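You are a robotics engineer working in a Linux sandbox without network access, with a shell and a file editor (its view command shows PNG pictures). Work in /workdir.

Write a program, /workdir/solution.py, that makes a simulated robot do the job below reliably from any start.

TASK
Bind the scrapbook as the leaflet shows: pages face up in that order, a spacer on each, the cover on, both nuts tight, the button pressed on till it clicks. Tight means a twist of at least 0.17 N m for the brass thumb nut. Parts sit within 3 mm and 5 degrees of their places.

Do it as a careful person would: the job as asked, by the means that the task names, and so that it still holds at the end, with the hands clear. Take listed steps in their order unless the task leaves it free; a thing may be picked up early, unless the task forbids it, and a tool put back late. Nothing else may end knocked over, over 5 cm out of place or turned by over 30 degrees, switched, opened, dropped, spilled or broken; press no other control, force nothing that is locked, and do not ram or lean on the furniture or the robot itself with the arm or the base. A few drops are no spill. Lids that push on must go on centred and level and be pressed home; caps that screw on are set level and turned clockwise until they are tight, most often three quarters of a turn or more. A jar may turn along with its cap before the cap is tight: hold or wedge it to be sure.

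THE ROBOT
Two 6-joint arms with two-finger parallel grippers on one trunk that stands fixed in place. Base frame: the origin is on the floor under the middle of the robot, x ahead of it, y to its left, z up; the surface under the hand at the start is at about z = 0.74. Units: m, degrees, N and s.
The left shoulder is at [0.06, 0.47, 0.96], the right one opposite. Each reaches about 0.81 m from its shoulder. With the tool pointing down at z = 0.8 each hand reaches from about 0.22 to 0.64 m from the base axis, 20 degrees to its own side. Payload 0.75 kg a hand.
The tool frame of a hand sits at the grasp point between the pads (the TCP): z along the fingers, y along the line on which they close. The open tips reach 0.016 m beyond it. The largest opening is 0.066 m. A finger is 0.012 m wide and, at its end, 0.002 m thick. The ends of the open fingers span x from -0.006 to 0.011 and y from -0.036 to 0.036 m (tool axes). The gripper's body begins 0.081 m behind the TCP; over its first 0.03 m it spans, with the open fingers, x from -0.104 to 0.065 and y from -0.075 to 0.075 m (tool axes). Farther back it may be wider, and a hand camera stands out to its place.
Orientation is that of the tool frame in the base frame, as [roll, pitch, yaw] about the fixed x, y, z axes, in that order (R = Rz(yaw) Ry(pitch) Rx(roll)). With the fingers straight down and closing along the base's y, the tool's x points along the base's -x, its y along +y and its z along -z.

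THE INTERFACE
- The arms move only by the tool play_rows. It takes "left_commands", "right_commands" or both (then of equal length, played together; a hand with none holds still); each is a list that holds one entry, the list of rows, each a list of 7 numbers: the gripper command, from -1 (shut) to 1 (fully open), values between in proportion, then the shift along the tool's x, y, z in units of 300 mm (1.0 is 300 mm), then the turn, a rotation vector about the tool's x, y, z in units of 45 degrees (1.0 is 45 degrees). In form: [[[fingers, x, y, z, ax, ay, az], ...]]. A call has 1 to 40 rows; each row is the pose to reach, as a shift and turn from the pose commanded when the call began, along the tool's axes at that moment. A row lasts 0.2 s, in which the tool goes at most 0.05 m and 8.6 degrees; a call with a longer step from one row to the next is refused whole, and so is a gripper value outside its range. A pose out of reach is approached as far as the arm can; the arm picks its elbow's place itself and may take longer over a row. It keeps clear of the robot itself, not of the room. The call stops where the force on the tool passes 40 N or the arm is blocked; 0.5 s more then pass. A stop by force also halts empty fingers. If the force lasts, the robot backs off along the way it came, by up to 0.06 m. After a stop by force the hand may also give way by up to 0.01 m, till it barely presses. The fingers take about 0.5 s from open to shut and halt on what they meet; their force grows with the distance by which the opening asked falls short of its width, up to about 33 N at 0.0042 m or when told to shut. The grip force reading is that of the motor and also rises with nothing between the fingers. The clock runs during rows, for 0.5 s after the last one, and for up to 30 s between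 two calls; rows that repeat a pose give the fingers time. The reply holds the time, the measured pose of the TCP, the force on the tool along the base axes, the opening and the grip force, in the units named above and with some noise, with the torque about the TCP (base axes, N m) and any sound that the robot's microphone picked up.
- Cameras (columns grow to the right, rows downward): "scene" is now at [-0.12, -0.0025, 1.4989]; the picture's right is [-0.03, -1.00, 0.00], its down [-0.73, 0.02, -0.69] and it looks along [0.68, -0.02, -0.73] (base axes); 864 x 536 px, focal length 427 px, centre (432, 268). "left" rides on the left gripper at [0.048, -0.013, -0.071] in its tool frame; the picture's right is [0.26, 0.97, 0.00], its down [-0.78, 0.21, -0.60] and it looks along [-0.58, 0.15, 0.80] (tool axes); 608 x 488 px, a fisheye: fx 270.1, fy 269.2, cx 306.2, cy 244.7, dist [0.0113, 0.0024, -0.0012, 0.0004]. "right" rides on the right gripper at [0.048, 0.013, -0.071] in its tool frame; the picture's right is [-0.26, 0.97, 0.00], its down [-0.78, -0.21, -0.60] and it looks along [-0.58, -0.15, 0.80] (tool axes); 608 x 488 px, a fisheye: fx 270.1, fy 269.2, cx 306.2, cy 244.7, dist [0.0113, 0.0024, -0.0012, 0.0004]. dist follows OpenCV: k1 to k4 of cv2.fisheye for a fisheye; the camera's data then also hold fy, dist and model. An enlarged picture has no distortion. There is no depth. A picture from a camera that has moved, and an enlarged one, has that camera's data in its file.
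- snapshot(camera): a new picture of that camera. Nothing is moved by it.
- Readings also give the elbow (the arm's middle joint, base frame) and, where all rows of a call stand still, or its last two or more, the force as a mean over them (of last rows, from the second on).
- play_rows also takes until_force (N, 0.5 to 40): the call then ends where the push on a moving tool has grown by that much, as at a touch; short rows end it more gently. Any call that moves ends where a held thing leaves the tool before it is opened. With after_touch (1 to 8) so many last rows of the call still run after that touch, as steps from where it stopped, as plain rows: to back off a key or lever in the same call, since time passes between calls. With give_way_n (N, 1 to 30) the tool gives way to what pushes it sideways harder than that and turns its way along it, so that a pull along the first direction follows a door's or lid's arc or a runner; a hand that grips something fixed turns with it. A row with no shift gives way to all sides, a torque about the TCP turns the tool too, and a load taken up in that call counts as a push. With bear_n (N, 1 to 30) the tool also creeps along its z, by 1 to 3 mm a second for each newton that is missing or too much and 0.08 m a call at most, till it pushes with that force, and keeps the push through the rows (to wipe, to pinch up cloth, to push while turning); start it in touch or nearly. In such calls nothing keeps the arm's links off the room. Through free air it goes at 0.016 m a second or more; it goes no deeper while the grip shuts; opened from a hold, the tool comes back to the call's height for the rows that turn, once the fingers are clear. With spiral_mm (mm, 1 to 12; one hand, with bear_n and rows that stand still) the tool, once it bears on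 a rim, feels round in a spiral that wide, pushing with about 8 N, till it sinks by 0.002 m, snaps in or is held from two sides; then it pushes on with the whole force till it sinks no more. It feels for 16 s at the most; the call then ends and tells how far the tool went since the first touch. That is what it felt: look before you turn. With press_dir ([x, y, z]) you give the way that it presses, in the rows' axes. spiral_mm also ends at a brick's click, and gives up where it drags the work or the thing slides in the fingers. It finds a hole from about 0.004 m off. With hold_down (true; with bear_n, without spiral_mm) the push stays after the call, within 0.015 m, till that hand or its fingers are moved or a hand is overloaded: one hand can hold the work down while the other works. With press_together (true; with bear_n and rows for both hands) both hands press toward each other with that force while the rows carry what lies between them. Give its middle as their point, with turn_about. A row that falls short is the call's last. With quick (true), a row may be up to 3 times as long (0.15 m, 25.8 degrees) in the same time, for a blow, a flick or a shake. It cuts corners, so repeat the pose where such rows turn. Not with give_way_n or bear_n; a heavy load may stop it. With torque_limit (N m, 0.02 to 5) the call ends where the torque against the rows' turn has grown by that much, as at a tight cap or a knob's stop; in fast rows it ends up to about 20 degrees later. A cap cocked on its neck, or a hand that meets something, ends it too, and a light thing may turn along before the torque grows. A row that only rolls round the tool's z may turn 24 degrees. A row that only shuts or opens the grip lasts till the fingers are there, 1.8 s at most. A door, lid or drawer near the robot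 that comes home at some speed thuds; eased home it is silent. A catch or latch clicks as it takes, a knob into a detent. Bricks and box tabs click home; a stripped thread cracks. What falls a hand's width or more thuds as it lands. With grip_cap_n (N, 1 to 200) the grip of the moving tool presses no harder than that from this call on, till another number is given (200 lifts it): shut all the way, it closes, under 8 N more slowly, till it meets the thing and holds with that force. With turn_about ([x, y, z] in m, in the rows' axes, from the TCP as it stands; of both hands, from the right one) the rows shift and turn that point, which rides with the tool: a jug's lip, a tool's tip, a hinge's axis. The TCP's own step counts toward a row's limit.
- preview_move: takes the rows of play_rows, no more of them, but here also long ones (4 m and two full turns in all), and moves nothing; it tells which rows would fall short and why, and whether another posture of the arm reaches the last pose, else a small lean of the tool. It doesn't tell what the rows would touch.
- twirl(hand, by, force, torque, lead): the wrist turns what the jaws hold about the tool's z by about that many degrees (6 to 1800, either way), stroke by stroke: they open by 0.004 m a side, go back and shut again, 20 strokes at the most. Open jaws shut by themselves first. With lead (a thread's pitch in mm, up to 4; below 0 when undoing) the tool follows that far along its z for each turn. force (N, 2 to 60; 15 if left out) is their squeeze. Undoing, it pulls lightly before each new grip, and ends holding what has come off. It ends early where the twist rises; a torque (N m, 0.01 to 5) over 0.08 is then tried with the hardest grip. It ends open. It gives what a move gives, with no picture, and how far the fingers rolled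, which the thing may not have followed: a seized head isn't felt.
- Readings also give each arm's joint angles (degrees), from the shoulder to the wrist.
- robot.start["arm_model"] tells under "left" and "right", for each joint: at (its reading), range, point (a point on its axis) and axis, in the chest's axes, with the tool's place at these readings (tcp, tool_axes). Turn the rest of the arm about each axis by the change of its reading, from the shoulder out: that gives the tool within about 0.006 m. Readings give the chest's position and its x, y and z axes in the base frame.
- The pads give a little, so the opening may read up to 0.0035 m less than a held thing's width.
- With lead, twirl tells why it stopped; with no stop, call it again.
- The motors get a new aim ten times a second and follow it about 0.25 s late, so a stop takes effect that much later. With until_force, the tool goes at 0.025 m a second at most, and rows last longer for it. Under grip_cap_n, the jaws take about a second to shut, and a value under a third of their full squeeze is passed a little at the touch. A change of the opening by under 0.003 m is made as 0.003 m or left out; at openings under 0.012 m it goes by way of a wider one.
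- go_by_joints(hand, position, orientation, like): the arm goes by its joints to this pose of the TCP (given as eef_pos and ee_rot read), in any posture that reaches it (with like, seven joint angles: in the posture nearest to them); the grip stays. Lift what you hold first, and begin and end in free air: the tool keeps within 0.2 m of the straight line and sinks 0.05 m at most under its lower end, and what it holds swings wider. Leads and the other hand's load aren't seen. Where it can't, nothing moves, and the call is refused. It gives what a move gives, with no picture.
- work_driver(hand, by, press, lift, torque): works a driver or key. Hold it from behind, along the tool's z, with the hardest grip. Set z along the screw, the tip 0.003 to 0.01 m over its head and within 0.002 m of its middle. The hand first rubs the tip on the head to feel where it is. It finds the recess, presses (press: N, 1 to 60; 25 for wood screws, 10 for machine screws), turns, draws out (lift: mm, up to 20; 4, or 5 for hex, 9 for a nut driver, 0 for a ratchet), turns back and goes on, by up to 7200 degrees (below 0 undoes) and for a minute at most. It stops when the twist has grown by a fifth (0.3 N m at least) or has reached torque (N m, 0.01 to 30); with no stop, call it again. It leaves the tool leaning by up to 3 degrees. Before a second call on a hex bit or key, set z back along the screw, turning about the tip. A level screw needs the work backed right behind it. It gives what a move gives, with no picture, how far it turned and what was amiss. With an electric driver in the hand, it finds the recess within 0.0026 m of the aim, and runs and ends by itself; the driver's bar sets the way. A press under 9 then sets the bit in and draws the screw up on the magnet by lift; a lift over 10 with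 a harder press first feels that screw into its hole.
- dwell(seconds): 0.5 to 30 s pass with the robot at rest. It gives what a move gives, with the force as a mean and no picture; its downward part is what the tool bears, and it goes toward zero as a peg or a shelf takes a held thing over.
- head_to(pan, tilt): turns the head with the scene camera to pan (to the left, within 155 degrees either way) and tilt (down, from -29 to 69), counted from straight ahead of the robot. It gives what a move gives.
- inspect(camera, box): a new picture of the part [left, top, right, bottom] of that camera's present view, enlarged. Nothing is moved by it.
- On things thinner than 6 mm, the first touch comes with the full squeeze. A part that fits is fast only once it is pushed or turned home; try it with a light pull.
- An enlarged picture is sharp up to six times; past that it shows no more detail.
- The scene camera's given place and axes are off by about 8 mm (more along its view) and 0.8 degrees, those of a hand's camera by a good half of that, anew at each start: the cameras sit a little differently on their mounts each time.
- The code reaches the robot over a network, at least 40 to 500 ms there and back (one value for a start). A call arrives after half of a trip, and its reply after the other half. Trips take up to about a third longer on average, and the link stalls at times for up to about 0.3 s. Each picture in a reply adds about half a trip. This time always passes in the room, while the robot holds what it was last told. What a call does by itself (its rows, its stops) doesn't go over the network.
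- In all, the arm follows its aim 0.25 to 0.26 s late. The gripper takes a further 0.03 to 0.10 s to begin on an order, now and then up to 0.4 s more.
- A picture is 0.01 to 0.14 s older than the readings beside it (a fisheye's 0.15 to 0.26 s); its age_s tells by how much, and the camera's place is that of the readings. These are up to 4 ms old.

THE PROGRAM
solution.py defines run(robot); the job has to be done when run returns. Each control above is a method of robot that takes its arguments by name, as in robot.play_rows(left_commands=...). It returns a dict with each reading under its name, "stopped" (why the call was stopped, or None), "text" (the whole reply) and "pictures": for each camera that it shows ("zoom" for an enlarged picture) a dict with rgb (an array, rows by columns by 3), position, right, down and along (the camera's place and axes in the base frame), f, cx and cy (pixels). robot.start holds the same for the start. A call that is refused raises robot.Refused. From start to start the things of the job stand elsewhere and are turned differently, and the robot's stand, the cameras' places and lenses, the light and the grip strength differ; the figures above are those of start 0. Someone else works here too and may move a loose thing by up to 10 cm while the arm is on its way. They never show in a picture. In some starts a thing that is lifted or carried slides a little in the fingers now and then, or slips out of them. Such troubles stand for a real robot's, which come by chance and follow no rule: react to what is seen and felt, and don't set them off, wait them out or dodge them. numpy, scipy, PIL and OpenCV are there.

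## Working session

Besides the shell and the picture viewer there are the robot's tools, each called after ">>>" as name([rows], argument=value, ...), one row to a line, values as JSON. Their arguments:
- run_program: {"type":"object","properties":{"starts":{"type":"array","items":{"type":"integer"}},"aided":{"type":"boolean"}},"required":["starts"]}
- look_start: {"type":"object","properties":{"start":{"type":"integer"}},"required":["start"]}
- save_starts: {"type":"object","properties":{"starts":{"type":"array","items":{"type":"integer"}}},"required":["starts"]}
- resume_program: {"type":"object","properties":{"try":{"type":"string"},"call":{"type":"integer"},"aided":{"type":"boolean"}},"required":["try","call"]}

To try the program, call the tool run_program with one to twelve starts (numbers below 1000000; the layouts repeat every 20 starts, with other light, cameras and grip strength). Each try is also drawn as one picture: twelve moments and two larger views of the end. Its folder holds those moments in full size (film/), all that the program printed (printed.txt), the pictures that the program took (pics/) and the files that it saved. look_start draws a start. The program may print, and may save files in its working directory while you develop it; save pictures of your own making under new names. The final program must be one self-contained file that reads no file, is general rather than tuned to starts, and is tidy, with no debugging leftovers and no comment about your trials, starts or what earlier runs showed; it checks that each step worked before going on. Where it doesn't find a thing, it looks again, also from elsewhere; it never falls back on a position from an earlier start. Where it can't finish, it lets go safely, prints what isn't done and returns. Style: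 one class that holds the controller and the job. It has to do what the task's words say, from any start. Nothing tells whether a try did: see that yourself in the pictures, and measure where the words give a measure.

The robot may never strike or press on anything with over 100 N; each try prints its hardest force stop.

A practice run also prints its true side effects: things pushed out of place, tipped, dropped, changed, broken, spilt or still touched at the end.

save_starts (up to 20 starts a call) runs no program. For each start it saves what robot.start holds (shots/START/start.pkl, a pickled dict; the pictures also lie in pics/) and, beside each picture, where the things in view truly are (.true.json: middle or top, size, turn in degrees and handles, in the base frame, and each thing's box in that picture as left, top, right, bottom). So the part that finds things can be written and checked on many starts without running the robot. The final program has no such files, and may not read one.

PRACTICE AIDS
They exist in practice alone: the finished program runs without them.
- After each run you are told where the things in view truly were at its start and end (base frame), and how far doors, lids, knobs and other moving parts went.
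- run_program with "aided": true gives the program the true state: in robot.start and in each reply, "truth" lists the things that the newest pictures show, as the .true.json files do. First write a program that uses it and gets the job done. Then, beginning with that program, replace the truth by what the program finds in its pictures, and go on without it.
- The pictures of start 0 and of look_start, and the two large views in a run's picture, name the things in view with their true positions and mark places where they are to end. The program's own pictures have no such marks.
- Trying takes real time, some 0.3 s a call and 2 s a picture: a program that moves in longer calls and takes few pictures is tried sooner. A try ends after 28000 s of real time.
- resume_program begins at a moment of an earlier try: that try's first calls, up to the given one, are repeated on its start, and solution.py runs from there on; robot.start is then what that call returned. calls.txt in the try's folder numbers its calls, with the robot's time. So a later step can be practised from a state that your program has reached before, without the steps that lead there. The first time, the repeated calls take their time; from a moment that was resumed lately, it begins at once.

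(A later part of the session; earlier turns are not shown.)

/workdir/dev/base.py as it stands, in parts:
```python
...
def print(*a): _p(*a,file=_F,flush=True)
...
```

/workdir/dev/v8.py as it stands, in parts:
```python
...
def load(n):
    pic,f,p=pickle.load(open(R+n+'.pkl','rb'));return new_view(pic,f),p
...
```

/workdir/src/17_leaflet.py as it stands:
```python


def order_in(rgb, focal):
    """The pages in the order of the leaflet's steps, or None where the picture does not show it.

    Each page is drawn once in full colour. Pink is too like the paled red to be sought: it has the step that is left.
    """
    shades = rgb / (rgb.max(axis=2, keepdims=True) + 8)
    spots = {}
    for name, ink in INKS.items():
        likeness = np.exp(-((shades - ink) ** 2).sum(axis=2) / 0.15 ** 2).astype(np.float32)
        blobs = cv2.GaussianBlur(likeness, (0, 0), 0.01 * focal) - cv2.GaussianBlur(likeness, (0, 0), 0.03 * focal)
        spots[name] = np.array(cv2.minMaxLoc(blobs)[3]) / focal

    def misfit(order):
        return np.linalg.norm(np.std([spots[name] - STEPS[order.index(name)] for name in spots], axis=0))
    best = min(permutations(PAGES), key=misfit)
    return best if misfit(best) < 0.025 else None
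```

```bash
cd /workdir; cat dev/hooks.py dev/mk.py dev/e9.py dev/e16.py dev/e17.py; cat dev/lib.py
```

```text
import pickle,base64,zlib,traceback,time
np.set_printoptions(precision=1,suppress=True,linewidth=200)
OUT=open('out.txt','w')
def log(*a): print(*a,file=OUT,flush=True)
class Wrap:
    def __init__(s,r): s.r=r;s.start=r.start;s.Refused=r.Refused;s.n=0;s.truth=r.start.get('truth');s.t=0
    def __getattr__(s,k):
        f=getattr(s.r,k)
        def g(**kw):
            rep=f(**kw);s.n+=1;s.t=rep.get('t',s.t)
            if rep.get('truth'): s.truth=rep['truth']
            if rep.get('stopped'): log('  STOP',s.n,k,rep['stopped'])
            return rep
        return g
def state_of(j): return {k:v for k,v in vars(j).items() if k not in('robot','reply')}
def save(j,name): pickle.dump((j.robot.n,state_of(j)),open(name+'.ckpt','wb'));log('checkpoint',name,j.robot.n,'t',j.robot.t)
def restore(j,text):
    n,st=pickle.loads(zlib.decompress(base64.b64decode(text)));vars(j).update(st);j.robot.n=n
    if j.scene is not None: j.scene.clear=np.ones((536,864),np.uint8)
def show(j,arm,tag=''):
    t=j.tool(arm);log(tag,arm.hand[0],'tool',t[:3,3]*1e3,'aim-read',(arm.aim[:3,3]-arm.read[:3,3])*1e3,'tilt',t[:2,2]/DEG,'F',arm.force,'gap %.1f'%(arm.gap*1e3))
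def resumed(robot,cls=None):
    cls=cls or Dev;j=cls.__new__(cls);j.robot=Wrap(robot);j.reply=robot.start;restore(j,STATE);return j
def drawn(view,items,scale=1):
    im=np.ascontiguousarray(view.rgb[...,::-1].astype(np.uint8));im[view.clear==0]=im[view.clear==0]*.75+np.array([40,0,0])
    for m,at in items:
        p,n=visible_edges(view,m,at)
        if len(p):
            for u in project(view,carry(at,p)): cv2.circle(im,tuple(np.rint(u*16).astype(int).tolist()),10,(255,255,0),-1,cv2.LINE_AA,4)
    return im
class Dev(Scrapbook):
    def trace(j,tag,*a):
        n=j.robot.n
        if tag=='survey':
            cv2.imwrite('d%03d_survey.jpg'%n,drawn(a[0],[(MODELS['board'],j.board)]+[(MODELS[k],at) for k,v in j.parts.items() for at in v]))
            log(n,'survey t %.0f'%j.robot.t,j.board[:2,3]*1e3,'%.1f'%(yaw_of(j.board)/DEG),''.join(k[:2]+str(len(v))+' ' for k,v in j.parts.items()))
        elif tag in('sight','held','posts'):
            view,kind,at,f=a;m=MODELS[kind] if isinstance(kind,str) else kind;name=kind if isinstance(kind,str) else ''
            cv2.imwrite('d%03d_%s%s.jpg'%(n,tag,name),drawn(view,[(m,f.at)]),[cv2.IMWRITE_JPEG_QUALITY,92])
            pickle.dump((dict(frame=view.frame,clear=view.clear,focal=view.focal,centre=view.centre,dist=view.dist),m,at),open('d%03d_%s%s.pkl'%(n,tag,name),'wb')) if KEEP else None
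            log(n,' ',tag,name,'sh %.2f n %d'%(f.share,f.count),'at',f.at[:3,3]*1e3,'d',(f.at[:3,3]-at[:3,3])*1e3,twist_of(pose(turn=f.at[:3,:3]@at[:3,:3].T))[3:]/DEG)
        elif isinstance(a[0],Record):
            arm=a[0];sh,tu=j.miss(arm,a[1],a[2] if len(a)>2 else (0,0,0))
            log(n,' ',tag,arm.hand[0],'miss',sh*1e3,tu/DEG,'' if tag not in('push','draw') else (arm.aim[:3,3]-arm.read[:3,3])*1e3,'F',arm.force.round(),'gap %.1f D %.0f'%(arm.gap*1e3,stretch(arm,j.tool(arm))*1e3))
        else: log(n,' ',tag,*a)
KEEP=False
import sys,glob,pickle,zlib,base64
from types import SimpleNamespace
s=''.join(open(f).read() for f in sorted(glob.glob('/workdir/src/*.py')))
if len(sys.argv)>1:
    s+=open('/workdir/dev/hooks.py').read()
    st=None
    if len(sys.argv)>2:
        n,d=pickle.load(open(sys.argv[2],'rb'))
        if d.get('scene') is not None: d['scene'].rgb=d['scene'].colour=d['scene'].clear=None
        st=base64.b64encode(zlib.compress(pickle.dumps((n,d)))).decode();print('resume at call',n)
    s+='STATE=%r\n'%st+open(sys.argv[1]).read()
open('/workdir/solution.py','w').write(s);compile(s,'s','exec')
def run(robot):
    j=resumed(robot)
    for i,k in list(enumerate([k for p in PAGES for k in (p,'spacer')]+['cover']))[6:]:
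        held=j.fetch(k,j.seats(k));ok=j.thread(k,held);log('thread',k,ok)
        if not ok: break
        save(j,'p%d'%i)
    j.survey();save(j,'stack')
def tr(j,*names):
    j.robot.snapshot(camera='left')
    log('   T',*['%s %s %.0f |'%(t['name'][:5],t['centre'],t['yaw']) for t in j.robot.truth if any(n in t['name'] for n in names) and t['foot_top_z'][1]>.8])
def cov(j):
    v=j.hand_view(j.left);at=j.book@pose((0,0,j.stack));f=fit(v,MODELS['cover'],at,spread_of(2.5,1,.5,2));j.trace('sight',v,'cover',at,f)
def run(robot):
    j=resumed(robot);arm=j.left;j.note(robot.start);arm.aim=arm.read;o=2*.034/OPEN-1
    cov(j)
    for s in range(10):
        a=arm.q[5]/DEG+165;n=int(np.ceil(a/23.9));dz=.001/.3*(s==0)
        rows=[[-1,0,0,0,0,0,0]]+[[-1,0,0,dz,0,0,0]]+[[-1,0,0,dz,0,0,a*(k+1)/n/45] for k in range(n)]+[[-1,0,0,dz,0,0,a/45],[o,0,0,dz,0,0,a/45]]+[[o,0,0,dz,0,0,(a-330*(k+1)/14)/45] for k in range(14)]
        j.note(j.robot.play_rows(left_commands=[rows],torque_limit=.12));show(j,arm,'t %.1f q6 %.0f'%(j.reply['t'],arm.q[5]/DEG));tr(j,'nut','front')
        if j.reply['stopped']: break
    log(j.reply['left_moment'])
    arm.aim=arm.read;j.let_go(arm,.034);tr(j,'nut','front','back','pink');cov(j)
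def tr(j,*names):
    j.robot.snapshot(camera='left')
    log('   T',*['%s %s %.0f %d %s|'%(t['name'][:5],t['centre'],t['yaw'],t['tilt'],t['foot_top_z']) for t in j.robot.truth if any(n in t['name'] for n in names) and t['foot_top_z'][1]>.8])
def run(robot):
    j=resumed(robot);arm=j.left;j.stack+=.001
    cover=j.book@pose((0,0,j.stack));stud=cover@pose(STUD)
    j.travel(arm,hand_down(stud[:3,3]+(0,0,.04)));v=j.hand_view(arm)
    stud=j.sight(v,'cover',cover)@pose(STUD)
    f=fit(v,MODELS['stud'],stud,spread_of(.7,.3,.1,0),100);j.trace('sight',v,'stud',stud,f)
    seat=flat(f.at[:3,3]+(0,0,BUTTON[1]-STUD[2]),0);seats=[seat@flat((0,0,0),a*DEG) for a in range(0,360,15)]
    held=j.fetch('button',seats);seat=min(seats,key=lambda s:strain(arm,s@inverse(held)));pt=(0,0,-BUTTON[1])
    held=j.hover('button',held,shifted(seat,z=STUD[2]+.01),pt);j.held=held;j.seat=seat;log('held',held[:3,3]*1e3)
    g=shifted(seat,z=STUD[2]+.002)@inverse(held);j.lower(arm,g,carry(held,pt));j.trace('low',arm,g,carry(held,pt));save(j,'buttonover')
    g=seat@inverse(held);p=carry(held,pt)
    for k in range(16):
        sh=j.miss(arm,g,p)[0];d=np.r_[np.clip(.7*sh[:2],-.0015,.0015),-.003]
        lag=solve(arm,arm.aim,arm.q)-arm.q
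        j.play((arm,[(shifted(arm.aim,*d),.003)]),hold=1);j.trace('press',arm,g,p)
        x=[l for l in j.reply['text'].split('\n') if not l.startswith(('right','left','t:','chest','head'))]
        if x: log(x,[k for k in j.reply if not k.startswith(('right','left','chest','head'))])
        if k%2==0 or x: tr(j,'button','front')
        if x or arm.force[2]>33: break
    j.in_hand(j.hand_view(arm),arm,'button',held)
    arm.aim=j.aim_at(arm,arm.q);j.let_go(arm,.036);tr(j,'button','front');j.sight(j.hand_view(arm),'button',seat)
import glob,pickle,sys,time
sys.path.insert(0,'/workdir/dev')
exec(compile(''.join(open(f).read() for f in sorted(glob.glob('/workdir/src/*.py'))),'src','exec'))
from mont import mont
np.set_printoptions(precision=2,suppress=True,linewidth=170)
def draw(view,items,scale=1,box=None,mask=False):
    im=np.ascontiguousarray(view.rgb[...,::-1].astype(np.uint8))
    if mask: im[view.clear==0]=im[view.clear==0]//2+np.array([90,0,0],np.uint8)
    x0,y0=0,0
    if box is not None: x0,y0=max(0,int(box[0])),max(0,int(box[1]));im=im[y0:int(box[3]),x0:int(box[2])]
    im=cv2.resize(im,None,fx=scale,fy=scale,interpolation=cv2.INTER_CUBIC)
    for m,at in items:
        p,n=visible_edges(view,m,at)
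        if len(p)==0: continue
        for u in (project(view,carry(at,p))-(x0,y0)+.5)*scale-.5: cv2.circle(im,tuple(np.rint(u*16).astype(int).tolist()),14,(255,255,0),-1,cv2.LINE_AA,4)
    return im
def truth_of(tr,name): return [t for t in tr if name in t['name']]
def mosaic(pics):
    f=pics[0]['f'];ox=[-p['cx'] for p in pics];oy=[-p['cy'] for p in pics];x0,y0=min(ox),min(oy)
    W=int(max(o-x0+p['rgb'].shape[1] for o,p in zip(ox,pics)))+1;H=int(max(o-y0+p['rgb'].shape[0] for o,p in zip(oy,pics)))+1
    c=np.zeros((H,W,3),np.uint8)
    for p,a,b in zip(pics,ox,oy):
        a,b=round(a-x0),round(b-y0);c[b:b+p['rgb'].shape[0],a:a+p['rgb'].shape[1]]=p['rgb']
    return new_view(dict(pics[0],cx=-x0,cy=-y0),camera_pose(pics[0]),c)
import json
def pic(run,n,cam='zoom'):
    d=json.load(open(f'{run}/pics/{n:03d}_{cam}.json'));d['rgb']=cv2.imread(f'{run}/pics/{n:03d}_{cam}.png')[...,::-1];return d
def from_ckpt(f):
    j=Scrapbook.__new__(Scrapbook);vars(j).update(pickle.load(open(f,'rb'))[1]);return j
def old_view(arm,run,n,gap=.066):
    p=pic(run,n,arm.hand);t=camera_pose(p)@inverse(arm.mount)
    q=posture_for(arm,t);q=solve(arm,t,q);v=new_view(p,true_camera(arm,q));hide_fingers(v,true_tool(arm,q),gap);return v,true_tool(arm,q)
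```

```bash
cd /workdir; ls shots; ls shots/0; cat dev/e8.py; cat dev/v1.py; cat dev/v10.py
```

```text
0
1
10
11
12
13
14
15
16
17
18
19
2
3
4
5
6
7
8
9
pics
start.pkl
def run(robot):
    j=Dev(Wrap(robot))
    j.park(j.left,j.right);j.aim_head();v=j.survey();room=table_room(v,j.board);log('room',room)
    j.risers=[inverse(j.board)@j.parts[n][0] for n in SHEETS];j.home=j.board[:2,3].copy()
    j.calibrate_arms()
    for a in j.arms.values(): log(a.hand,a.residue,len(a.sightings),a.errors[:6]/DEG,a.errors[6:9]*1e3,a.errors[12:15]*1e3)
    save(j,'cal')
    j.move_board((max(j.board[0,3]-room[0]-.02,.425),min(j.board[1,3]+room[1]+.01,.24)))
    save(j,'moved')
    for k in ('green','spacer','red','spacer'):
        held=j.fetch(k);log('thread',k,j.thread(k,held))
    j.survey();save(j,'four')
exec(open('dev/lib.py').read())
def mosaic(pics):
    f=pics[0]['f'];ox=[-p['cx'] for p in pics];oy=[-p['cy'] for p in pics];x0,y0=min(ox),min(oy)
    W=int(max(o-x0+p['rgb'].shape[1] for o,p in zip(ox,pics)))+1;H=int(max(o-y0+p['rgb'].shape[0] for o,p in zip(oy,pics)))+1
    c=np.zeros((H,W,3),np.uint8)
    for p,a,b in zip(pics,ox,oy):
        a,b=round(a-x0),round(b-y0);c[b:b+p['rgb'].shape[0],a:a+p['rgb'].shape[1]]=p['rgb']
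    return new_view(dict(pics[0],cx=-x0,cy=-y0),camera_pose(pics[0]),c)
def survey(L):
    v=mosaic([L[1]['pic'],L[2]['pic']]);b=find_board(v)
    lev=flat((*b[:2,3],BOARD_TOP),yaw_of(b));v.frame=lev@inverse(b)@v.frame
    return balanced(v,lev),lev
if __name__=='__main__':
  o=[]
  for s in map(int,sys.argv[1:]):
    d=pickle.load(open(f'runs/014_start{s}/log.pkl','rb'));L=d['log'];tr=L[0]['truth'];t0=time.time()
    v,lev=survey(L);tb=truth_of(d['start']['truth'],'board')[0];G=flat((*tb['centre'][:2],BOARD_TOP),0)@inverse(lev);v.frame=G@v.frame;lev=G@lev
    P=find_parts(v,lev);items=[(MODELS['board'],lev)];print(s,end=' ')
    er=[]
    for n in SHEETS:
        at=(P[n] or [None])[0]
        if at is None: print('  no',n);continue
        t=truth_of(tr,'front cover' if n=='cover' else n)[0];items.append((MODELS[n],at));er.append([*(at[:2,3]-t['centre'][:2])*1e3,(at[2,3]-.761)*1e3,wrapped(yaw_of(at)-t['yaw']*DEG)/DEG,tilt_of(at)/DEG])
    print('  sheets mean',np.mean(er,0),'max',np.abs(er).max(0),end='')
    for n,ats,tn in (('spacer',P['spacer'],'spacer'),('nut',P['nut'],'nut'),('button',P['button'],'button')):
        T=truth_of(tr,tn);print('  ',n,len(ats),len(T),end=' ')
        for at in ats:
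            t=min(T,key=lambda t:np.linalg.norm(at[:3,3]-t['centre']));items.append((MODELS[n],at));e=(at[:3,3]-t['centre'])*1e3-(0,0,{'nut':7,'button':5,'spacer':0}[n]);(np.abs(e).max()>1.3 or t['tilt']%180) and print(np.round(e,1),round(tilt_of(at)/DEG),t['tilt'],end='; ')
    print('  t',round(time.time()-t0,1));o.append(draw(v,items,1.5,(220,60,1450,440)))
  mont(o[:4],1)
exec(open('dev/v1.py').read().split("if __name__")[0])
src=open('src/17_leaflet.py').read().replace("return best if misfit(best) < 0.025 else None","return ''.join(x[0] for x in best)+' %.3f/%.3f'%tuple(sorted(map(misfit,permutations(PAGES)))[:2])");exec(src)
for s in (40,43,44,45,47,49,52,55,57,58):
    d=pickle.load(open(f'runs/014_start{s}/log.pkl','rb'));L=d['log']
    v=mosaic([L[1]['pic'],L[2]['pic']]);b=find_board(v);bare=np.vstack([grid(0.02,0.8,-0.005),grid(0.12,0.16,-0.08)]);g=WOOD/colour_at(v,carry(b,bare))
    p=L[3]['pic'];rgb=cv2.GaussianBlur(p['rgb'].astype(np.float32),(0,0),.6)
    print(s,[order_in(rgb*g*c,p['f']) for c in CASTS])
for s in range(20):
    p=pickle.load(open(f'shots/{s}/start.pkl','rb'))['pictures']['scene'];v=new_view(p,camera_pose(p))
    t=[t for t in json.load(open(f'shots/{s}/pics/000_scene.true.json'))['things'] if 'board' in t['name']][0];b=flat((*t['centre'][:2],.751),0)
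    g=WOOD/colour_at(v,carry(b,bare));u=project(v,carry(b,[(.33,-.03,.13)]))[0].astype(int)
    im=cv2.resize(v.rgb[max(u[1]-89,0):u[1]+89,u[0]-144:u[0]+144],None,fx=3,fy=3)
    print(s,[order_in(im*g*c,p['f']*3) for c in CASTS[:3]])
```

View /workdir/start0/pics/000_scene.png

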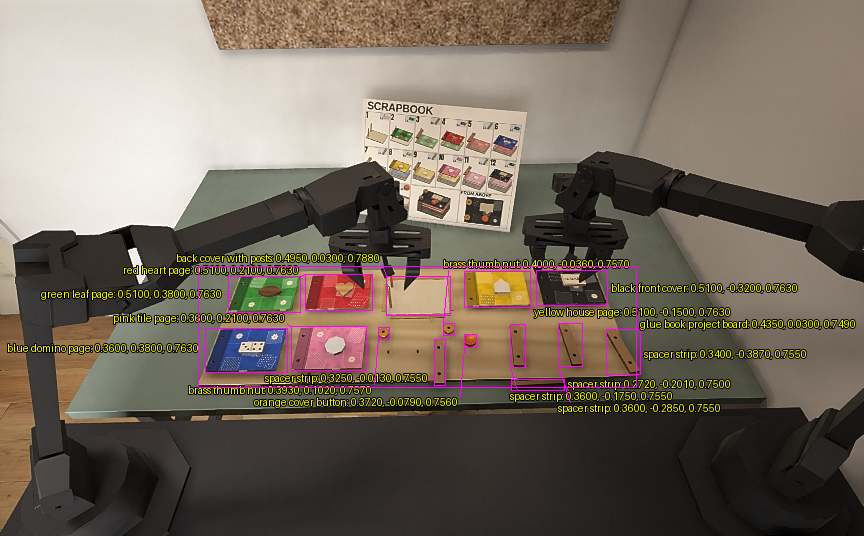

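```bash
cd /workdir; python3 - <<'E'
import json,numpy as np
for s in range(20):
    T=json.load(open(f'shots/{s}/pics/000_scene.true.json'))['things']
    b=[t for t in T if 'board' in t['name']][0];c=np.array(b['centre'])
    o=[]
    for t in T:
        if any(k in t['name'] for k in ('spacer','nut','button')):
            d=(np.array(t['centre'])-c)*1e3
            o.append('%s(%d,%d,z%d,y%d%s)'%({'s':'S','b':'N','o':'B'}[t['name'][0]],d[0],d[1],round(t['centre'][2]*1e3)-751,t['yaw'],',t%d'%t['tilt'] if t['tilt']%180 else ''))
    print(s,c[:2],' '.join(sorted(o)))
E
ls runs/024_start43 | head -5; cat runs/024_start43/calls.txt | awk 'NR%40==1' | cut -c1-100; cat runs/02[1-4]_start43/out.txt | grep -E "checkpoint|survey" | cut -c1-150
```

```text
0 [0.435 0.03 ] B(-63,-109,z5,y-96) N(-34,-66,z6,y88) N(-41,72,z6,y35) S(-109,-43,z4,y-91) S(-162,-231,z-1,y2,t90) S(-75,-205,z4,y-93) S(-75,-314,z4,y-87) S(-94,-417,z4,y101)
1 [ 0.485 -0.02 ] B(-30,-100,z5,y175) N(-32,23,z6,y107) N(-90,33,z6,y-23) S(-141,-53,z4,y72) S(-75,-205,z4,y-93) S(-75,-260,z4,y-90) S(-75,-315,z4,y-87) S(-99,-428,z4,y30)
2 [ 0.485 -0.02 ] B(-21,2,z5,y-80) N(-37,-39,z6,y177) N(-57,53,z6,y-175) S(-101,-56,z4,y168) S(-111,-249,z4,y97) S(-47,-396,z4,y36) S(-75,-205,z4,y-93) S(-75,-315,z4,y-87)
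3 [0.485 0.03 ] B(-93,72,z5,y16) N(-29,-52,z6,y-143) N(-89,-100,z6,y-102) S(-133,-405,z4,y-28) S(-51,-428,z4,y15) S(-75,-150,z4,y-88) S(-75,-205,z4,y-93) S(-75,-260,z4,y-90)
4 [ 0.485 -0.02 ] B(-28,1,z5,y9) N(-31,80,z6,y176) N(-54,-52,z6,y0) S(-106,-116,z4,y-122) S(-121,70,z4,y-81) S(-43,-257,z4,y-113) S(-56,-418,z4,y-42) S(-75,-315,z4,y-87)
5 [0.435 0.03 ] B(-37,57,z5,y-83) N(-45,-5,z6,y95) N(-88,28,z6,y11) S(-159,78,z-2,y0,t36) S(-175,-98,z-7,y-2) S(-80,-111,z4,y30) S(-94,-310,z4,y-94) S(-94,-420,z4,y107)
6 [0.435 0.03 ] B(-85,-60,z5,y-90) N(-73,39,z6,y94) N(-80,-17,z6,y8) S(-145,-164,z4,y170) S(-45,-111,z4,y-93) S(-75,-260,z4,y-90) S(-75,-314,z4,y-87) S(-75,-370,z4,y-92)
7 [ 0.485 -0.02 ] B(-83,61,z6,y146) N(-36,-21,z6,y-90) N(-40,74,z6,y-117) S(-137,-185,z4,y-179) S(-20,-123,z4,y-171) S(-75,-260,z4,y-90) S(-75,-315,z4,y-87) S(-91,-427,z4,y42)
8 [0.435 0.03 ] B(-94,-36,z5,y-147) N(-18,-62,z6,y-167) N(-32,-16,z6,y45) S(-44,-322,z4,y125) S(-55,-425,z4,y98) S(-75,-150,z4,y-88) S(-75,-205,z4,y-93) S(-75,-260,z4,y-90)
9 [ 0.485 -0.07 ] B(-38,10,z5,y163) N(-20,80,z6,y-4) N(-50,-61,z6,y-128) S(-107,-352,z4,y4) S(-117,-148,z4,y91) S(-133,-262,z4,y-88) S(-36,-382,z4,y-48) S(-75,-205,z4,y-93)
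10 [ 0.485 -0.02 ] B(-56,51,z5,y85) N(-18,-49,z6,y92) N(-18,-92,z6,y146) S(-117,-378,z4,y-78) S(-132,-324,z4,y-82) S(-138,-148,z4,y93) S(-75,-205,z4,y-93) S(-75,-260,z4,y-90)
11 [0.435 0.03 ] B(-46,-38,z5,y117) N(-30,32,z6,y177) N(-60,79,z6,y-150) S(-126,-420,z4,y71) S(-45,-150,z4,y-92) S(-75,-205,z4,y-93) S(-75,-260,z4,y-90) S(-75,-314,z4,y-87)
12 [0.435 0.03 ] B(-31,-82,z5,y-169) N(-56,56,z6,y44) N(-85,0,z6,y-90) S(-117,-74,z4,y126) S(-119,-157,z4,y-82) S(-42,-376,z4,y-65) S(-75,-205,z4,y-93) S(-75,-314,z4,y-87)
13 [ 0.485 -0.02 ] B(-81,-108,z5,y63) N(-59,77,z6,y-5) N(-83,-48,z6,y119) S(-129,-267,z4,y-91) S(-146,-131,z4,y-31) S(-22,-222,z4,y-12) S(-45,-426,z4,y-148) S(-75,-315,z4,y-87)
14 [ 0.485 -0.02 ] B(-21,-80,z5,y116) N(-65,-44,z6,y-170) N(-81,-102,z6,y73) S(-121,65,z4,y62) S(-141,-425,z4,y108) S(-38,-239,z4,y61) S(-75,-315,z4,y-87) S(-75,-370,z4,y-92)
15 [0.435 0.03 ] B(-50,-81,z5,y113) N(-42,3,z6,y-7) N(-62,52,z6,y-45) S(-130,-118,z4,y128) S(-160,-352,z-2,y179,t34) S(-75,-205,z4,y-93) S(-75,-370,z4,y-92) S(-92,-285,z4,y12)
16 [ 0.485 -0.02 ] B(-67,-107,z5,y-79) N(-27,80,z6,y171) N(-66,-51,z6,y34) S(-113,-263,z4,y93) S(-136,-215,z4,y-80) S(-43,-410,z4,y-34) S(-75,-150,z4,y-88) S(-75,-315,z4,y-87)
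17 [0.485 0.03 ] B(-25,25,z5,y-69) N(-36,-67,z6,y27) N(-84,60,z6,y-90) S(-150,-12,z4,y-32,t19) S(-53,-391,z4,y87) S(-75,-205,z4,y-93) S(-75,-314,z4,y-87) S(-98,-144,z4,y73)
18 [0.435 0.03 ] B(-27,-38,z5,y176) N(-40,37,z6,y-49) N(-85,0,z6,y-90) S(-102,-377,z4,y121) S(-176,-41,z-7,y-2) S(-75,-205,z4,y-93) S(-75,-260,z4,y-90) S(-98,-305,z4,y-78)
19 [0.435 0.03 ] B(-41,-15,z5,y-19) N(-37,-79,z6,y-18) N(-38,55,z6,y-149) S(-126,-106,z4,y-151) S(-75,-205,z4,y-93) S(-75,-260,z4,y-90) S(-75,-314,z4,y-87) S(-75,-370,z4,y-92)
calls.txt
d359_sightyellow.jpg
d367_heldyellow.jpg
d387_sightyellow.jpg
d391_sightyellow.jpg
1 4.0 s play_rows
41 74.2 s snapshot
81 153.6 s play_rows
121 221.5 s play_rows
161 278.0 s play_rows
201 339.7 s play_rows
241 397.4 s play_rows
281 455.1 s play_rows
321 519.6 s play_rows
361 575.5 s play_rows
401 645.0 s play_rows
441 712.5 s play_rows
481 781.4 s play_rows
521 839.5 s play_rows
561 901.2 s snapshot
601 967.4 s play_rows
641 1030.9 s play_rows
67 survey t 127 [434.6  26.6] 0.6 gr1 re1 bl1 ye1 pi1 co1 sp5 nu2 bu1 
85 survey t 158 [430.  170.7] 0.2 gr1 re1 bl1 ye1 pi1 co1 sp4 nu2 bu1 
100 survey t 189 [430.5 137.8] 0.2 gr1 re1 bl1 ye1 pi1 co1 sp4 nu2 bu1 
checkpoint moved 100 t 189.2
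103 survey t 0 [430.5 137.7] 0.2 gr1 re1 bl1 ye1 pi1 co1 sp4 nu2 bu1 
checkpoint p0 146 t 254.7
checkpoint p1 185 t 312.5
checkpoint p2 221 t 362.8
checkpoint p3 260 t 420.1
checkpoint p4 294 t 469.7
357 survey t 559 [430.5 137.8] 0.2 gr0 re0 bl1 ye1 pi1 co1 sp2 nu2 bu1 
376 survey t 581 [430.5 137.8] 0.2 gr0 re0 bl1 ye1 pi1 co1 sp2 nu2 bu1 
411 survey t 620 [430.5 137.8] 0.2 gr0 re0 bl1 ye1 pi1 co1 sp2 nu2 bu1 
426 survey t 638 [430.6 137.4] 0.3 gr0 re0 bl1 ye1 pi1 co1 sp2 nu2 bu1 
452 survey t 674 [430.5 137.8] 0.2 gr0 re0 bl1 ye1 pi1 co1 sp2 nu2 bu1 
465 survey t 686 [430.6 137.6] 0.2 gr0 re0 bl1 ye1 pi1 co1 sp2 nu2 bu1 
298 survey t 474 [430.5 137.8] 0.2 gr0 re0 bl1 ye1 pi1 co1 sp3 nu2 bu1 
checkpoint p5 354 t 561.3
395 survey t 632 [430.5 137.8] 0.2 gr0 re0 bl1 ye1 pi1 co1 sp2 nu2 bu1 
checkpoint p6 450 t 722.2
checkpoint p7 507 t 817.2
checkpoint p8 543 t 869.1
checkpoint p9 599 t 960.3
checkpoint p10 652 t 1041.9
656 survey t 1046 [430.5 137.8] 0.2 gr0 re0 bl0 ye0 pi0 co0 sp0 nu2 bu1 
checkpoint stack 656 t 1045.8
```

```bash
cd /workdir; cat dev/e14.py; echo ----; cat dev/e15.py; echo ----; cut -c1-170 runs/031_start43/out.txt | grep -v behind | head -70
```

```text
def zoom(j,p,name,half=45):
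    arm=j.left;v=j.hand_view(arm);u=project(v,np.array([p]))[0]
    pic=j.robot.inspect(camera='left',box=[int(u[0]-half),int(u[1]-half),int(u[0]+half),int(u[1]+half)])['pictures']['zoom']
    cv2.imwrite(name+'.png',pic['rgb'][...,::-1])
    f=true_camera(arm,arm.q);pickle.dump((pic,f@inverse(camera_pose(j.robot.snapshot(camera='left')['pictures']['left']))@camera_pose(pic),p),open(name+'.pkl','wb'))
def run(robot):
    j=resumed(robot);arm=j.left;arm.opening=OPEN
    for name,at in (('nut',j.parts['nut'][0]),('button',j.parts['button'][0]),('stud',j.book@pose((STUD[0],STUD[1],j.stack)))):
        p=at[:3,3];log(name,p*1e3)
        j.travel(arm,hand_down(p+(-.05,0,.035),0,20*DEG) if name!='stud' else hand_down(p+(-.03,0,.045),0,10*DEG));zoom(j,p,name+'a')
        j.travel(arm,hand_down(p+(.0,0,.035),0,0));zoom(j,p,name+'b')
----
def tr(j,*names):
    j.robot.snapshot(camera='left')
    for t in j.robot.truth:
        if any(n in t['name'] for n in names) and t['foot_top_z'][1]>.8: log('   T',t['name'][:12],t['centre'],t['yaw'],t['tilt'],t['foot_top_z'])
def run(robot):
    j=resumed(robot);arm=j.left
    for side in (-1,1):
        post=j.book@pose((SPINE,side*HOLE_OFFSET,j.stack+NUT[1]))
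        seats=[post@flat((0,0,0),a*DEG) for a in range(0,360,15)]
        held=j.fetch('nut',seats);log('held',held[:3,3]*1e3)
        seat=min(seats,key=lambda s:strain(arm,s@inverse(held)));tips=POST_TOP-j.stack;pt=(0,0,-NUT[1])
        held=j.hover('nut',held,shifted(seat,z=tips+.01),pt);log('held',held[:3,3]*1e3)
        for z in (.002,-.006):
            g=shifted(seat,z=tips+z)@inverse(held);s=j.lower(arm,g,carry(held,pt),stride=.005,play=.0005);j.trace('low',arm,g,carry(held,pt))
        j.in_hand(j.hand_view(arm),arm,'nut',held);tr(j,'nut')
        j.let_go(arm,.034);tr(j,'nut','back')
        log(j.straddle(shifted(seat,z=.0055),0.001));j.run_down();tr(j,'nut','back')
        log(j.straddle(seat,PAD*.75));log('twist',j.tighten());tr(j,'nut','back','front')
        save(j,'nut%d'%(side>0))
    stud=j.book@pose((*STUD[:2],j.stack+STUD[2]))
    j.travel(arm,hand_down(stud[:3,3]+(0,0,.04)));v=j.hand_view(arm)
    f=fit(v,MODELS['stud'],stud,spread_of(1.5,.5,.1,0),100);j.trace('sight',v,'stud',stud,f);j.sight(v,'cover',j.book@pose((0,0,j.stack)))
    seat=f.at@pose((0,0,BUTTON[1]-STUD[2]));seats=[seat@flat((0,0,0),a*DEG) for a in range(0,360,15)]
    held=j.fetch('button',seats);seat=min(seats,key=lambda s:strain(arm,s@inverse(held)));pt=(0,0,-BUTTON[1])
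    held=j.hover('button',held,shifted(seat,z=STUD[2]+.01),pt);j.held=held;j.seat=seat;log('held',held[:3,3]*1e3)
    g=shifted(seat,z=STUD[2]+.002)@inverse(held);j.lower(arm,g,carry(held,pt));j.trace('low',arm,g,carry(held,pt));save(j,'buttonover')
    g=seat@inverse(held)
    for k in range(16):
        j.play((arm,[(shifted(arm.aim,z=-.002),.002)]),hold=2);j.trace('press',arm,g,carry(held,pt))
        log([l for l in j.reply['text'].split('\n') if not l.startswith(('right','left','t:','chest','head'))],[k for k in j.reply if not k.startswith(('right','left','chest','head'))]) if k==0 or 'sound' in j.reply['text'] or 'click' in j.reply['text'] else None
        if k%3==0: tr(j,'button')
----
656   choose nut [0.1 0.1 1.8 0.  0.  1. ]
662   sight nut sh 0.86 n 54 at [402.   80.6 764.5] d [-0.3  0.   0.6] [ 0.1 -0.5  0. ]
666   lowered l miss [ 1.1 -0.3  0.3] [-0.6 -0.3  0.2]  F [-7.  6.  2.] gap 37.8 D 527
held [-0.2 -0.1  5.7]
670   held nut sh 0.88 n 36 at [459.  199.1 876.4] d [-0.   0.4  0.4] [-0.2 -0.3  0. ]
672   settled l miss [-0.4 -0.4 -0.2] [ 0.3 -0.3  0.1]  F [ 1. -1.  3.] gap 22.6 D 505
674   held nut sh 0.97 n 35 at [460.5 199.2 847.8] d [-0.  -0.   0.1] [-0.2 -0.2  0. ]
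held [0.1 0.2 5.2]
676   low l miss [-0.3 -0.1 -0.4] [0.5 0.  0.1]  F [ 0. -0.  3.] gap 22.6 D 503
678   low l miss [ 0.5  0.1 -0.4] [ 0.5 -0.1  0.1]  F [1. 0. 7.] gap 22.6 D 501
679   held nut sh 1.00 n 35 at [459.6 198.8 832.2] d [-0.   0.1  0. ] [-0.1 -0.2  0. ]
   T brass thumb  [0.473, 0.199, 0.825] -158.0 0 [0.819, 0.832]
   T brass thumb  [0.473, 0.199, 0.825] -158.0 0 [0.819, 0.832]
   T back cover w [0.503, 0.139, 0.788] -90.0 0 [0.751, 0.825]
687   sight nut sh 0.80 n 51 at [459.5 198.6 832.1] d [-0.6 -0.2  1.8] [ 0.2 -0.4  0. ]
691   lowered l miss [0.6 0.2 0.6] [ 0.2  0.1 -0.2]  F [ 1. -1.  2.] gap 33.6 D 498
True
694   stroke l miss [0. 0. 0.] [0. 0. 0.]  F [-1.  1.  3.] gap 22.6 D 499
700   stroke l miss [0. 0. 0.] [0. 0. 0.]  F [-4.  4.  0.] gap 22.6 D 499
706   stroke l miss [0. 0. 0.] [0. 0. 0.]  F [ 0. -0.  1.] gap 22.2 D 499
712   stroke l miss [0. 0. 0.] [0. 0. 0.]  F [ 1.  1. -0.] gap 22.8 D 498
718   stroke l miss [0. 0. 0.] [0. 0. 0.]  F [ 2. -2. -1.] gap 22.4 D 498
724   stroke l miss [0. 0. 0.] [0. 0. 0.]  F [ 1. -0.  0.] gap 22.4 D 499
730   stroke l miss [0. 0. 0.] [0. 0. 0.]  F [ 1. -0.  0.] gap 22.8 D 499
  STOP 735 play_rows stopped in row 5 (left hand): the torque grew by the amount asked; the commanded pose is now the measured one
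735   stroke l miss [0. 0. 0.] [0. 0. 0.]  F [-2.  1.  0.] gap 22.4 D 499
   T brass thumb  [0.473, 0.199, 0.819] 173.0 0 [0.813, 0.826]
   T back cover w [0.503, 0.139, 0.788] -90.0 0 [0.751, 0.825]
744   sight nut sh 0.75 n 47 at [459.5 198.8 826.3] d [-0.7  0.1  1.5] [ 0.1 -0.3  0. ]
748   lowered l miss [-0.5 -0.1  0. ] [-0.2  0.1 -0. ]  F [-0. -0.  3.] gap 34.0 D 500
True
756   tighten [ 10.2 -19.8 -30.3] [  0.  133.5 172.4 261.1 275.1]
twist 0.2750567047099053
   T black front  [0.501, 0.139, 0.815] -92.0 0 [0.81, 0.821]
   T brass thumb  [0.474, 0.199, 0.819] 169.0 0 [0.813, 0.826]
   T back cover w [0.503, 0.139, 0.788] -90.0 0 [0.751, 0.825]
checkpoint nut0 759 t 1212.4
759   choose nut [0.9 0.  1. ]
764   sight nut sh 0.87 n 55 at [342.9  47.2 764.4] d [-0.   0.2  0.5] [-0.6 -0.3  0. ]
769   lowered l miss [ 0.2 -0.5  1.1] [-0.5 -0.1 -0.3]  F [-2.  2.  3.] gap 38.0 D 516
held [ 0.5 -0.   4.9]
773   held nut sh 0.93 n 38 at [515.4 199.4 881.5] d [ 0.4  0.  -0. ] [-0.2 -0.2  0. ]
780   settled l miss [ 0.3 -0.2  0.3] [ 0.3 -0.3  0.2]  F [ 0. -0.  1.] gap 22.4 D 554
782   held nut sh 0.95 n 37 at [519.9 199.2 847.5] d [-0.   0.   0.1] [-0.2 -0.1  0. ]
held [0.2 0.3 4.9]
785   low l miss [-0.3  0.2  0.8] [ 0.6 -0.1  0.2]  F [ 1. -1.  3.] gap 22.4 D 553
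787   low l miss [-0.4  0.2 -0.1] [ 0.6 -0.1  0.2]  F [-1. -0.  6.] gap 22.4 D 552
788   held nut sh 0.97 n 38 at [520.6 198.7 831.8] d [ 0.  -0.1 -0.2] [-0.2 -0.1  0. ]
   T brass thumb  [0.474, 0.199, 0.819] 169.0 0 [0.813, 0.826]
   T brass thumb  [0.534, 0.199, 0.825] -95.0 0 [0.819, 0.832]
   T brass thumb  [0.473, 0.199, 0.819] 169.0 0 [0.813, 0.826]
   T brass thumb  [0.533, 0.199, 0.825] -95.0 0 [0.819, 0.832]
   T back cover w [0.503, 0.139, 0.788] -90.0 0 [0.751, 0.825]
797   sight nut sh 0.67 n 42 at [520.1 199.1 831.8] d [-0.1  0.2  1.5] [ 0. -0.  0.]
801   lowered l miss [0.2 0.5 1.3] [ 0.2  0.3 -0. ]  F [ 0. -0.  3.] gap 34.0 D 549
True
804   stroke l miss [0. 0. 0.] [0. 0. 0.]  F [ 2. -1.  7.] gap 22.6 D 549
810   stroke l miss [0. 0. 0.] [0. 0. 0.]  F [-4.  3.  0.] gap 22.4 D 548
816   stroke l miss [0. 0. 0.] [0. 0. 0.]  F [-2.  1. -0.] gap 22.4 D 548
822   stroke l miss [0. 0. 0.] [0. 0. 0.]  F [-4.  2. -0.] gap 22.6 D 549
828   stroke l miss [0. 0. 0.] [0. 0. 0.]  F [ 6. -3.  3.] gap 22.4 D 548
834   stroke l miss [0. 0. 0.] [0. 0. 0.]  F [ 1. -1.  1.] gap 22.4 D 548
840   stroke l miss [0. 0. 0.] [0. 0. 0.]  F [-6.  3. -0.] gap 22.4 D 548
846   stroke l miss [0. 0. 0.] [0. 0. 0.]  F [ 2. -1.  0.] gap 22.4 D 549
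  STOP 851 play_rows stopped in row 3 (left hand): the torque grew by the amount asked; the commanded pose is now the measured one
851   stroke l miss [0. 0. 0.] [0. 0. 0.]  F [-8.  4.  1.] gap 22.4 D 549
   T brass thumb  [0.473, 0.198, 0.819] 171.0 0 [0.813, 0.826]
   T brass thumb  [0.533, 0.199, 0.819] 103.0 0 [0.812, 0.825]
   T back cover w [0.504, 0.138, 0.788] -89.0 0 [0.751, 0.825]
861   sight nut sh 0.78 n 49 at [519.5 198.4 826.6] d [-0.7 -0.5  1.8] [ 0.2 -0.2  0. ]
```

```bash
cd /workdir; cut -c1-190 runs/032_start43/out.txt | grep -v behind | tail -32; echo; cut -c1-170 runs/033_start43/out.txt | grep -v behind | tail -42
```

```text
657   sight cover sh 0.64 n 81 at [486.7 139.4 812.5] d [-3.6  0.5  0.7] [ 0.5 -0.5  0.1]
t 1101.1 q6 165 l tool [459.2 198.1 835.2] aim-read [0.8 0.2 2.6] tilt [-0.2  0.2] F [-0.7  0.7  1.2] gap 33.6
   T black [0.503, 0.139, 0.814] -90 | brass [0.474, 0.199, 0.825] 8 |
t 1109.0 q6 165 l tool [458.9 198.  834.1] aim-read [1.1 0.3 3.7] tilt [-0.3 -0. ] F [ 1.1 -0.1  1.6] gap 33.8
   T black [0.503, 0.139, 0.814] -90 | brass [0.474, 0.199, 0.824] 39 |
t 1116.5 q6 165 l tool [458.6 197.6 833.9] aim-read [1.4 0.7 3.9] tilt [-0.3  0.2] F [ 1.7 -0.6  1.8] gap 33.8
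   T black [0.503, 0.14, 0.814] -90 | brass [0.474, 0.199, 0.823] 71 |
t 1124.4 q6 165 l tool [458.3 198.6 833.4] aim-read [ 1.7 -0.3  4.4] tilt [-0.5  0.4] F [-3.4  2.8  0.5] gap 33.8
   T black [0.502, 0.139, 0.814] -90 | brass [0.473, 0.199, 0.822] 103 |
t 1131.8 q6 165 l tool [458.4 198.7 833.1] aim-read [ 1.6 -0.4  4.7] tilt [-0.6  0.4] F [-2.6  2.   0.6] gap 33.8
   T black [0.503, 0.139, 0.814] -90 | brass [0.474, 0.198, 0.821] 136 |
t 1139.3 q6 165 l tool [458.3 198.4 832.1] aim-read [ 1.7 -0.1  5.7] tilt [-0.4  0.4] F [-3.   2.1 -0.7] gap 33.6
   T black [0.504, 0.139, 0.814] -90 | brass [0.475, 0.199, 0.82] 169 |
t 1147.5 q6 165 l tool [458.3 198.5 831.6] aim-read [ 1.7 -0.2  6.2] tilt [-0.4  0.4] F [ 1.6 -1.8  0.4] gap 34.4
   T black [0.503, 0.139, 0.815] -90 | brass [0.474, 0.199, 0.819] -157 |
  STOP 672 play_rows stopped in row 5 (left hand): the torque grew by the amount asked; the commanded pose is now the measured one
t 1149.3 q6 140 l tool [459.1 199.1 831.6] aim-read [ 0.9 -0.8  6.2] tilt [-0.2  0.4] F [-0.5  0.7  0.3] gap 22.4
   T black [0.502, 0.14, 0.815] -90 | brass [0.473, 0.199, 0.819] -179 |
[-0.17, 0.05, -0.14]
   T pink  [0.504, 0.139, 0.804] -90 | black [0.503, 0.14, 0.815] -90 | brass [0.473, 0.199, 0.819] -179 | back  [0.503, 0.139, 0.788] -90 |
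677   sight cover sh 0.80 n 106 at [489.2 139.  813.7] d [-1.1  0.2  1.9] [ 0.1 -0.2 -0.1]

658   sight cover sh 0.79 n 144 at [488.4 139.3 811.9] d [-2.   0.5 -0.9] [ 0.  -0.3 -0.5]
658   sight stud sh 0.68 n 32 at [462.5 129.  818.7] d [ 0.2 -0.5  0. ] [ 0. -0.  0.]
658   choose button [ 0.  0. inf]
664   sight button sh 0.73 n 58 at [336.3 210.8 762. ] d [0.  0.  1.1] [ 0.1 -0.1  0. ]
668   lowered l miss [0.2 0.6 0.8] [ 0.4 -0.   0.6]  F [ 2. -1.  3.] gap 39.8 D 390
672   held button sh 0.82 n 42 at [460.4 132.8 870.1] d [0.5 0.1 0.1] [0.2 0.2 0. ]
675   settled l miss [ 0.5 -0.3  0.2] [-0.2 -0.4 -0. ]  F [ 3. -2.  1.] gap 24.8 D 545
677   held button sh 0.71 n 36 at [461.9 129.3 838.6] d [-0.1  0.   0.2] [-0.1  0.2  0. ]
held [4.2 0.4 6.9]
680   low l miss [-0.8  0.5  0.7] [ 0.2 -0.2 -0. ]  F [1. 0. 3.] gap 24.8 D 544
checkpoint buttonover 680 t 1083.6
681   press l miss [ 0.2  0.  -5.4] [ 0.2 -0.2 -0. ]  F [ 2. -2.  3.] gap 24.8 D 542
   T black [0.502, 0.139, 0.814] -90 1 [0.808, 0.82]| orang [0.475, 0.129, 0.821] 19 0 [0.816, 0.827]|
683   press l miss [ 1.2 -0.4 -1.7] [ 0.1 -0.3  0. ]  F [-2.  2.  3.] gap 24.8 D 541
684   press l miss [ 0.8 -0.1 -0.7] [ 0.2 -0.2  0. ]  F [-4.  2.  5.] gap 24.8 D 541
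   T black [0.501, 0.138, 0.814] -91 1 [0.806, 0.822]| orang [0.475, 0.129, 0.817] 19 0 [0.812, 0.822]|
686   press l miss [ 0.2  0.5 -0. ] [ 0.3 -0.1  0. ]  F [-6.  5.  7.] gap 24.8 D 542
687   press l miss [-0.3  0.7  0.3] [ 0.3 -0.   0. ]  F [-10.   7.  12.] gap 24.8 D 542
['heard: snap'] ['stopped', 'text', 't', 'heard', 'truth', 'pictures']
   T black [0.502, 0.138, 0.814] -91 1 [0.807, 0.821]| orang [0.476, 0.129, 0.816] 19 0 [0.811, 0.821]|
689   held button sh 0.83 n 38 at [462.9 128.2 821. ] d [ 0.2 -0.2 -0.4] [ 0.1  0.3 -0. ]
   T black [0.502, 0.138, 0.814] -91 1 [0.808, 0.82]| orang [0.476, 0.129, 0.817] 19 1 [0.811, 0.822]|
693   sight button sh 0.75 n 59 at [462.9 128.5 822.7] d [ 0.4 -0.5  0.9] [0.2 0.5 0. ]
```

```bash
cd /workdir; cat dev/v9.py; echo ------; cat dev/v8.py | head -30; echo -----; cat dev/ed.py; cat dev/mont.py; nproc
```

```text
exec(open('dev/lib.py').read())
j=from_ckpt('runs/024_start43/stack.ckpt');R='runs/031_start43';ims=[]
m=np.vstack([prism(oblong(*SHEET[:2]),0,0,.004,foot=False),prism(oblong(*LABEL),RELIEF,RELIEF,.003,foot=False)])
for n in (745,748,752,806,811,826,857,865,925,931,943,945):
    v,t=old_view(j.left,R,n);at=j.book@pose((0,0,j.stack+.001));f=fit(v,m,at,spread_of(2,.5,.3,1.5),200)
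    print(n,t[:3,3]*1e3,'%.2f'%f.share,f.count,(f.at[:3,3]-at[:3,3])*1e3,'%.1f'%((yaw_of(f.at)-yaw_of(at))/DEG))
    if n==945:
        s=f.at@pose(STUD);g=fit(v,MODELS['stud'],s,spread_of(1,.5,.1,0),100);print(g.share,g.count,(inverse(f.at)@g.at)[:3,3]*1e3);ims.append(draw(v,[(m,f.at),(MODELS['stud'],g.at)],3,(180,60,480,300)))
mont(ims,1)
------
exec(open('dev/lib.py').read())
import pickle
R='runs/030_start43/'
def load(n):
    pic,f,p=pickle.load(open(R+n+'.pkl','rb'));return new_view(pic,f),p
def ring(r,z,n=60): return np.c_[circle(r,n),np.full(n,z)]
ims=[]
for kind,top,rings,base in (('nut',.764,[(.0033,0),(.0112,0),(.012,-.001),(.012,-.010),(.007,-.013)],rim(.0033,(0,0,0),30)),
     ('button',.761,[(.0118,0),(.013,-.0012),(.013,-.010)],np.vstack([rim(.0118,(0,0,0),30),rim(.013,(0,0,-.0012),40,outer=True)])),
     ('stud',.8185,[(.002,0),(.003,-.002),(.003,-.007)],rim(.002,(0,0,0),30))):
  for ab in 'ab':
    v,p=load(kind+ab);at=pose((*p[:2],top))
    m=base if kind!='nut' else np.vstack([base,rim(.0112,(0,0,0),40)])
    f=fit(v,m,at,spread_of(2,.3,.01,0),200);print(kind,ab,f.at[:3,3]*1e3,f.share)
    im=np.ascontiguousarray(v.rgb[...,::-1].astype(np.uint8))
    for r,z in rings:
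        for u in project(v,carry(f.at,ring(r,z))): cv2.circle(im,tuple(np.rint(u*16).astype(int).tolist()),14,(255,255,0),-1,cv2.LINE_AA,4)
    ims.append(im)
mont([ims[i] for i in (0,2,4,1,3,5)],3,500)
-----
"""usage in a script: from ed import *; sub('15',old,new); cut('40',start,end,new)"""
import glob
def _p(k): return glob.glob(f'/workdir/src/{k}*.py')[0] if len(k)==2 else k
def sub(k,old,new,n=1):
    p=_p(k);s=open(p).read()
    if s.count(old)<1 or (n and s.count(old)!=n): print('!! sub failed',k,s.count(old),old[:70]);return
    open(p,'w').write(s.replace(old,new))
def cut(k,start,end,new):
    p=_p(k);s=open(p).read()
    if start not in s or (end and end not in s[s.index(start):]): print('!! cut failed',k,start[:50]);return
    a=s.index(start);b=s.index(end,a) if end else len(s)
    open(p,'w').write(s[:a]+new+s[b:])
import sys,cv2,numpy as np
def mont(ims,cols,w=None,out='/tmp/m.png'):
    ims=[cv2.imread(i) if isinstance(i,str) else i for i in ims]
    w=w or ims[0].shape[1]
    ims=[cv2.resize(i,(w,int(round(i.shape[0]*w/i.shape[1]))),interpolation=cv2.INTER_AREA) for i in ims]
    h=max(i.shape[0] for i in ims)
    ims=[np.pad(i,((0,h-i.shape[0]),(0,0),(0,0))) for i in ims]
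    while len(ims)%cols: ims.append(np.zeros_like(ims[0]))
    cv2.imwrite(out,np.vstack([np.hstack(ims[i:i+cols]) for i in range(0,len(ims),cols)]))
if __name__=='__main__':
    mont(sys.argv[3:],int(sys.argv[1]),int(sys.argv[2]))
2
```

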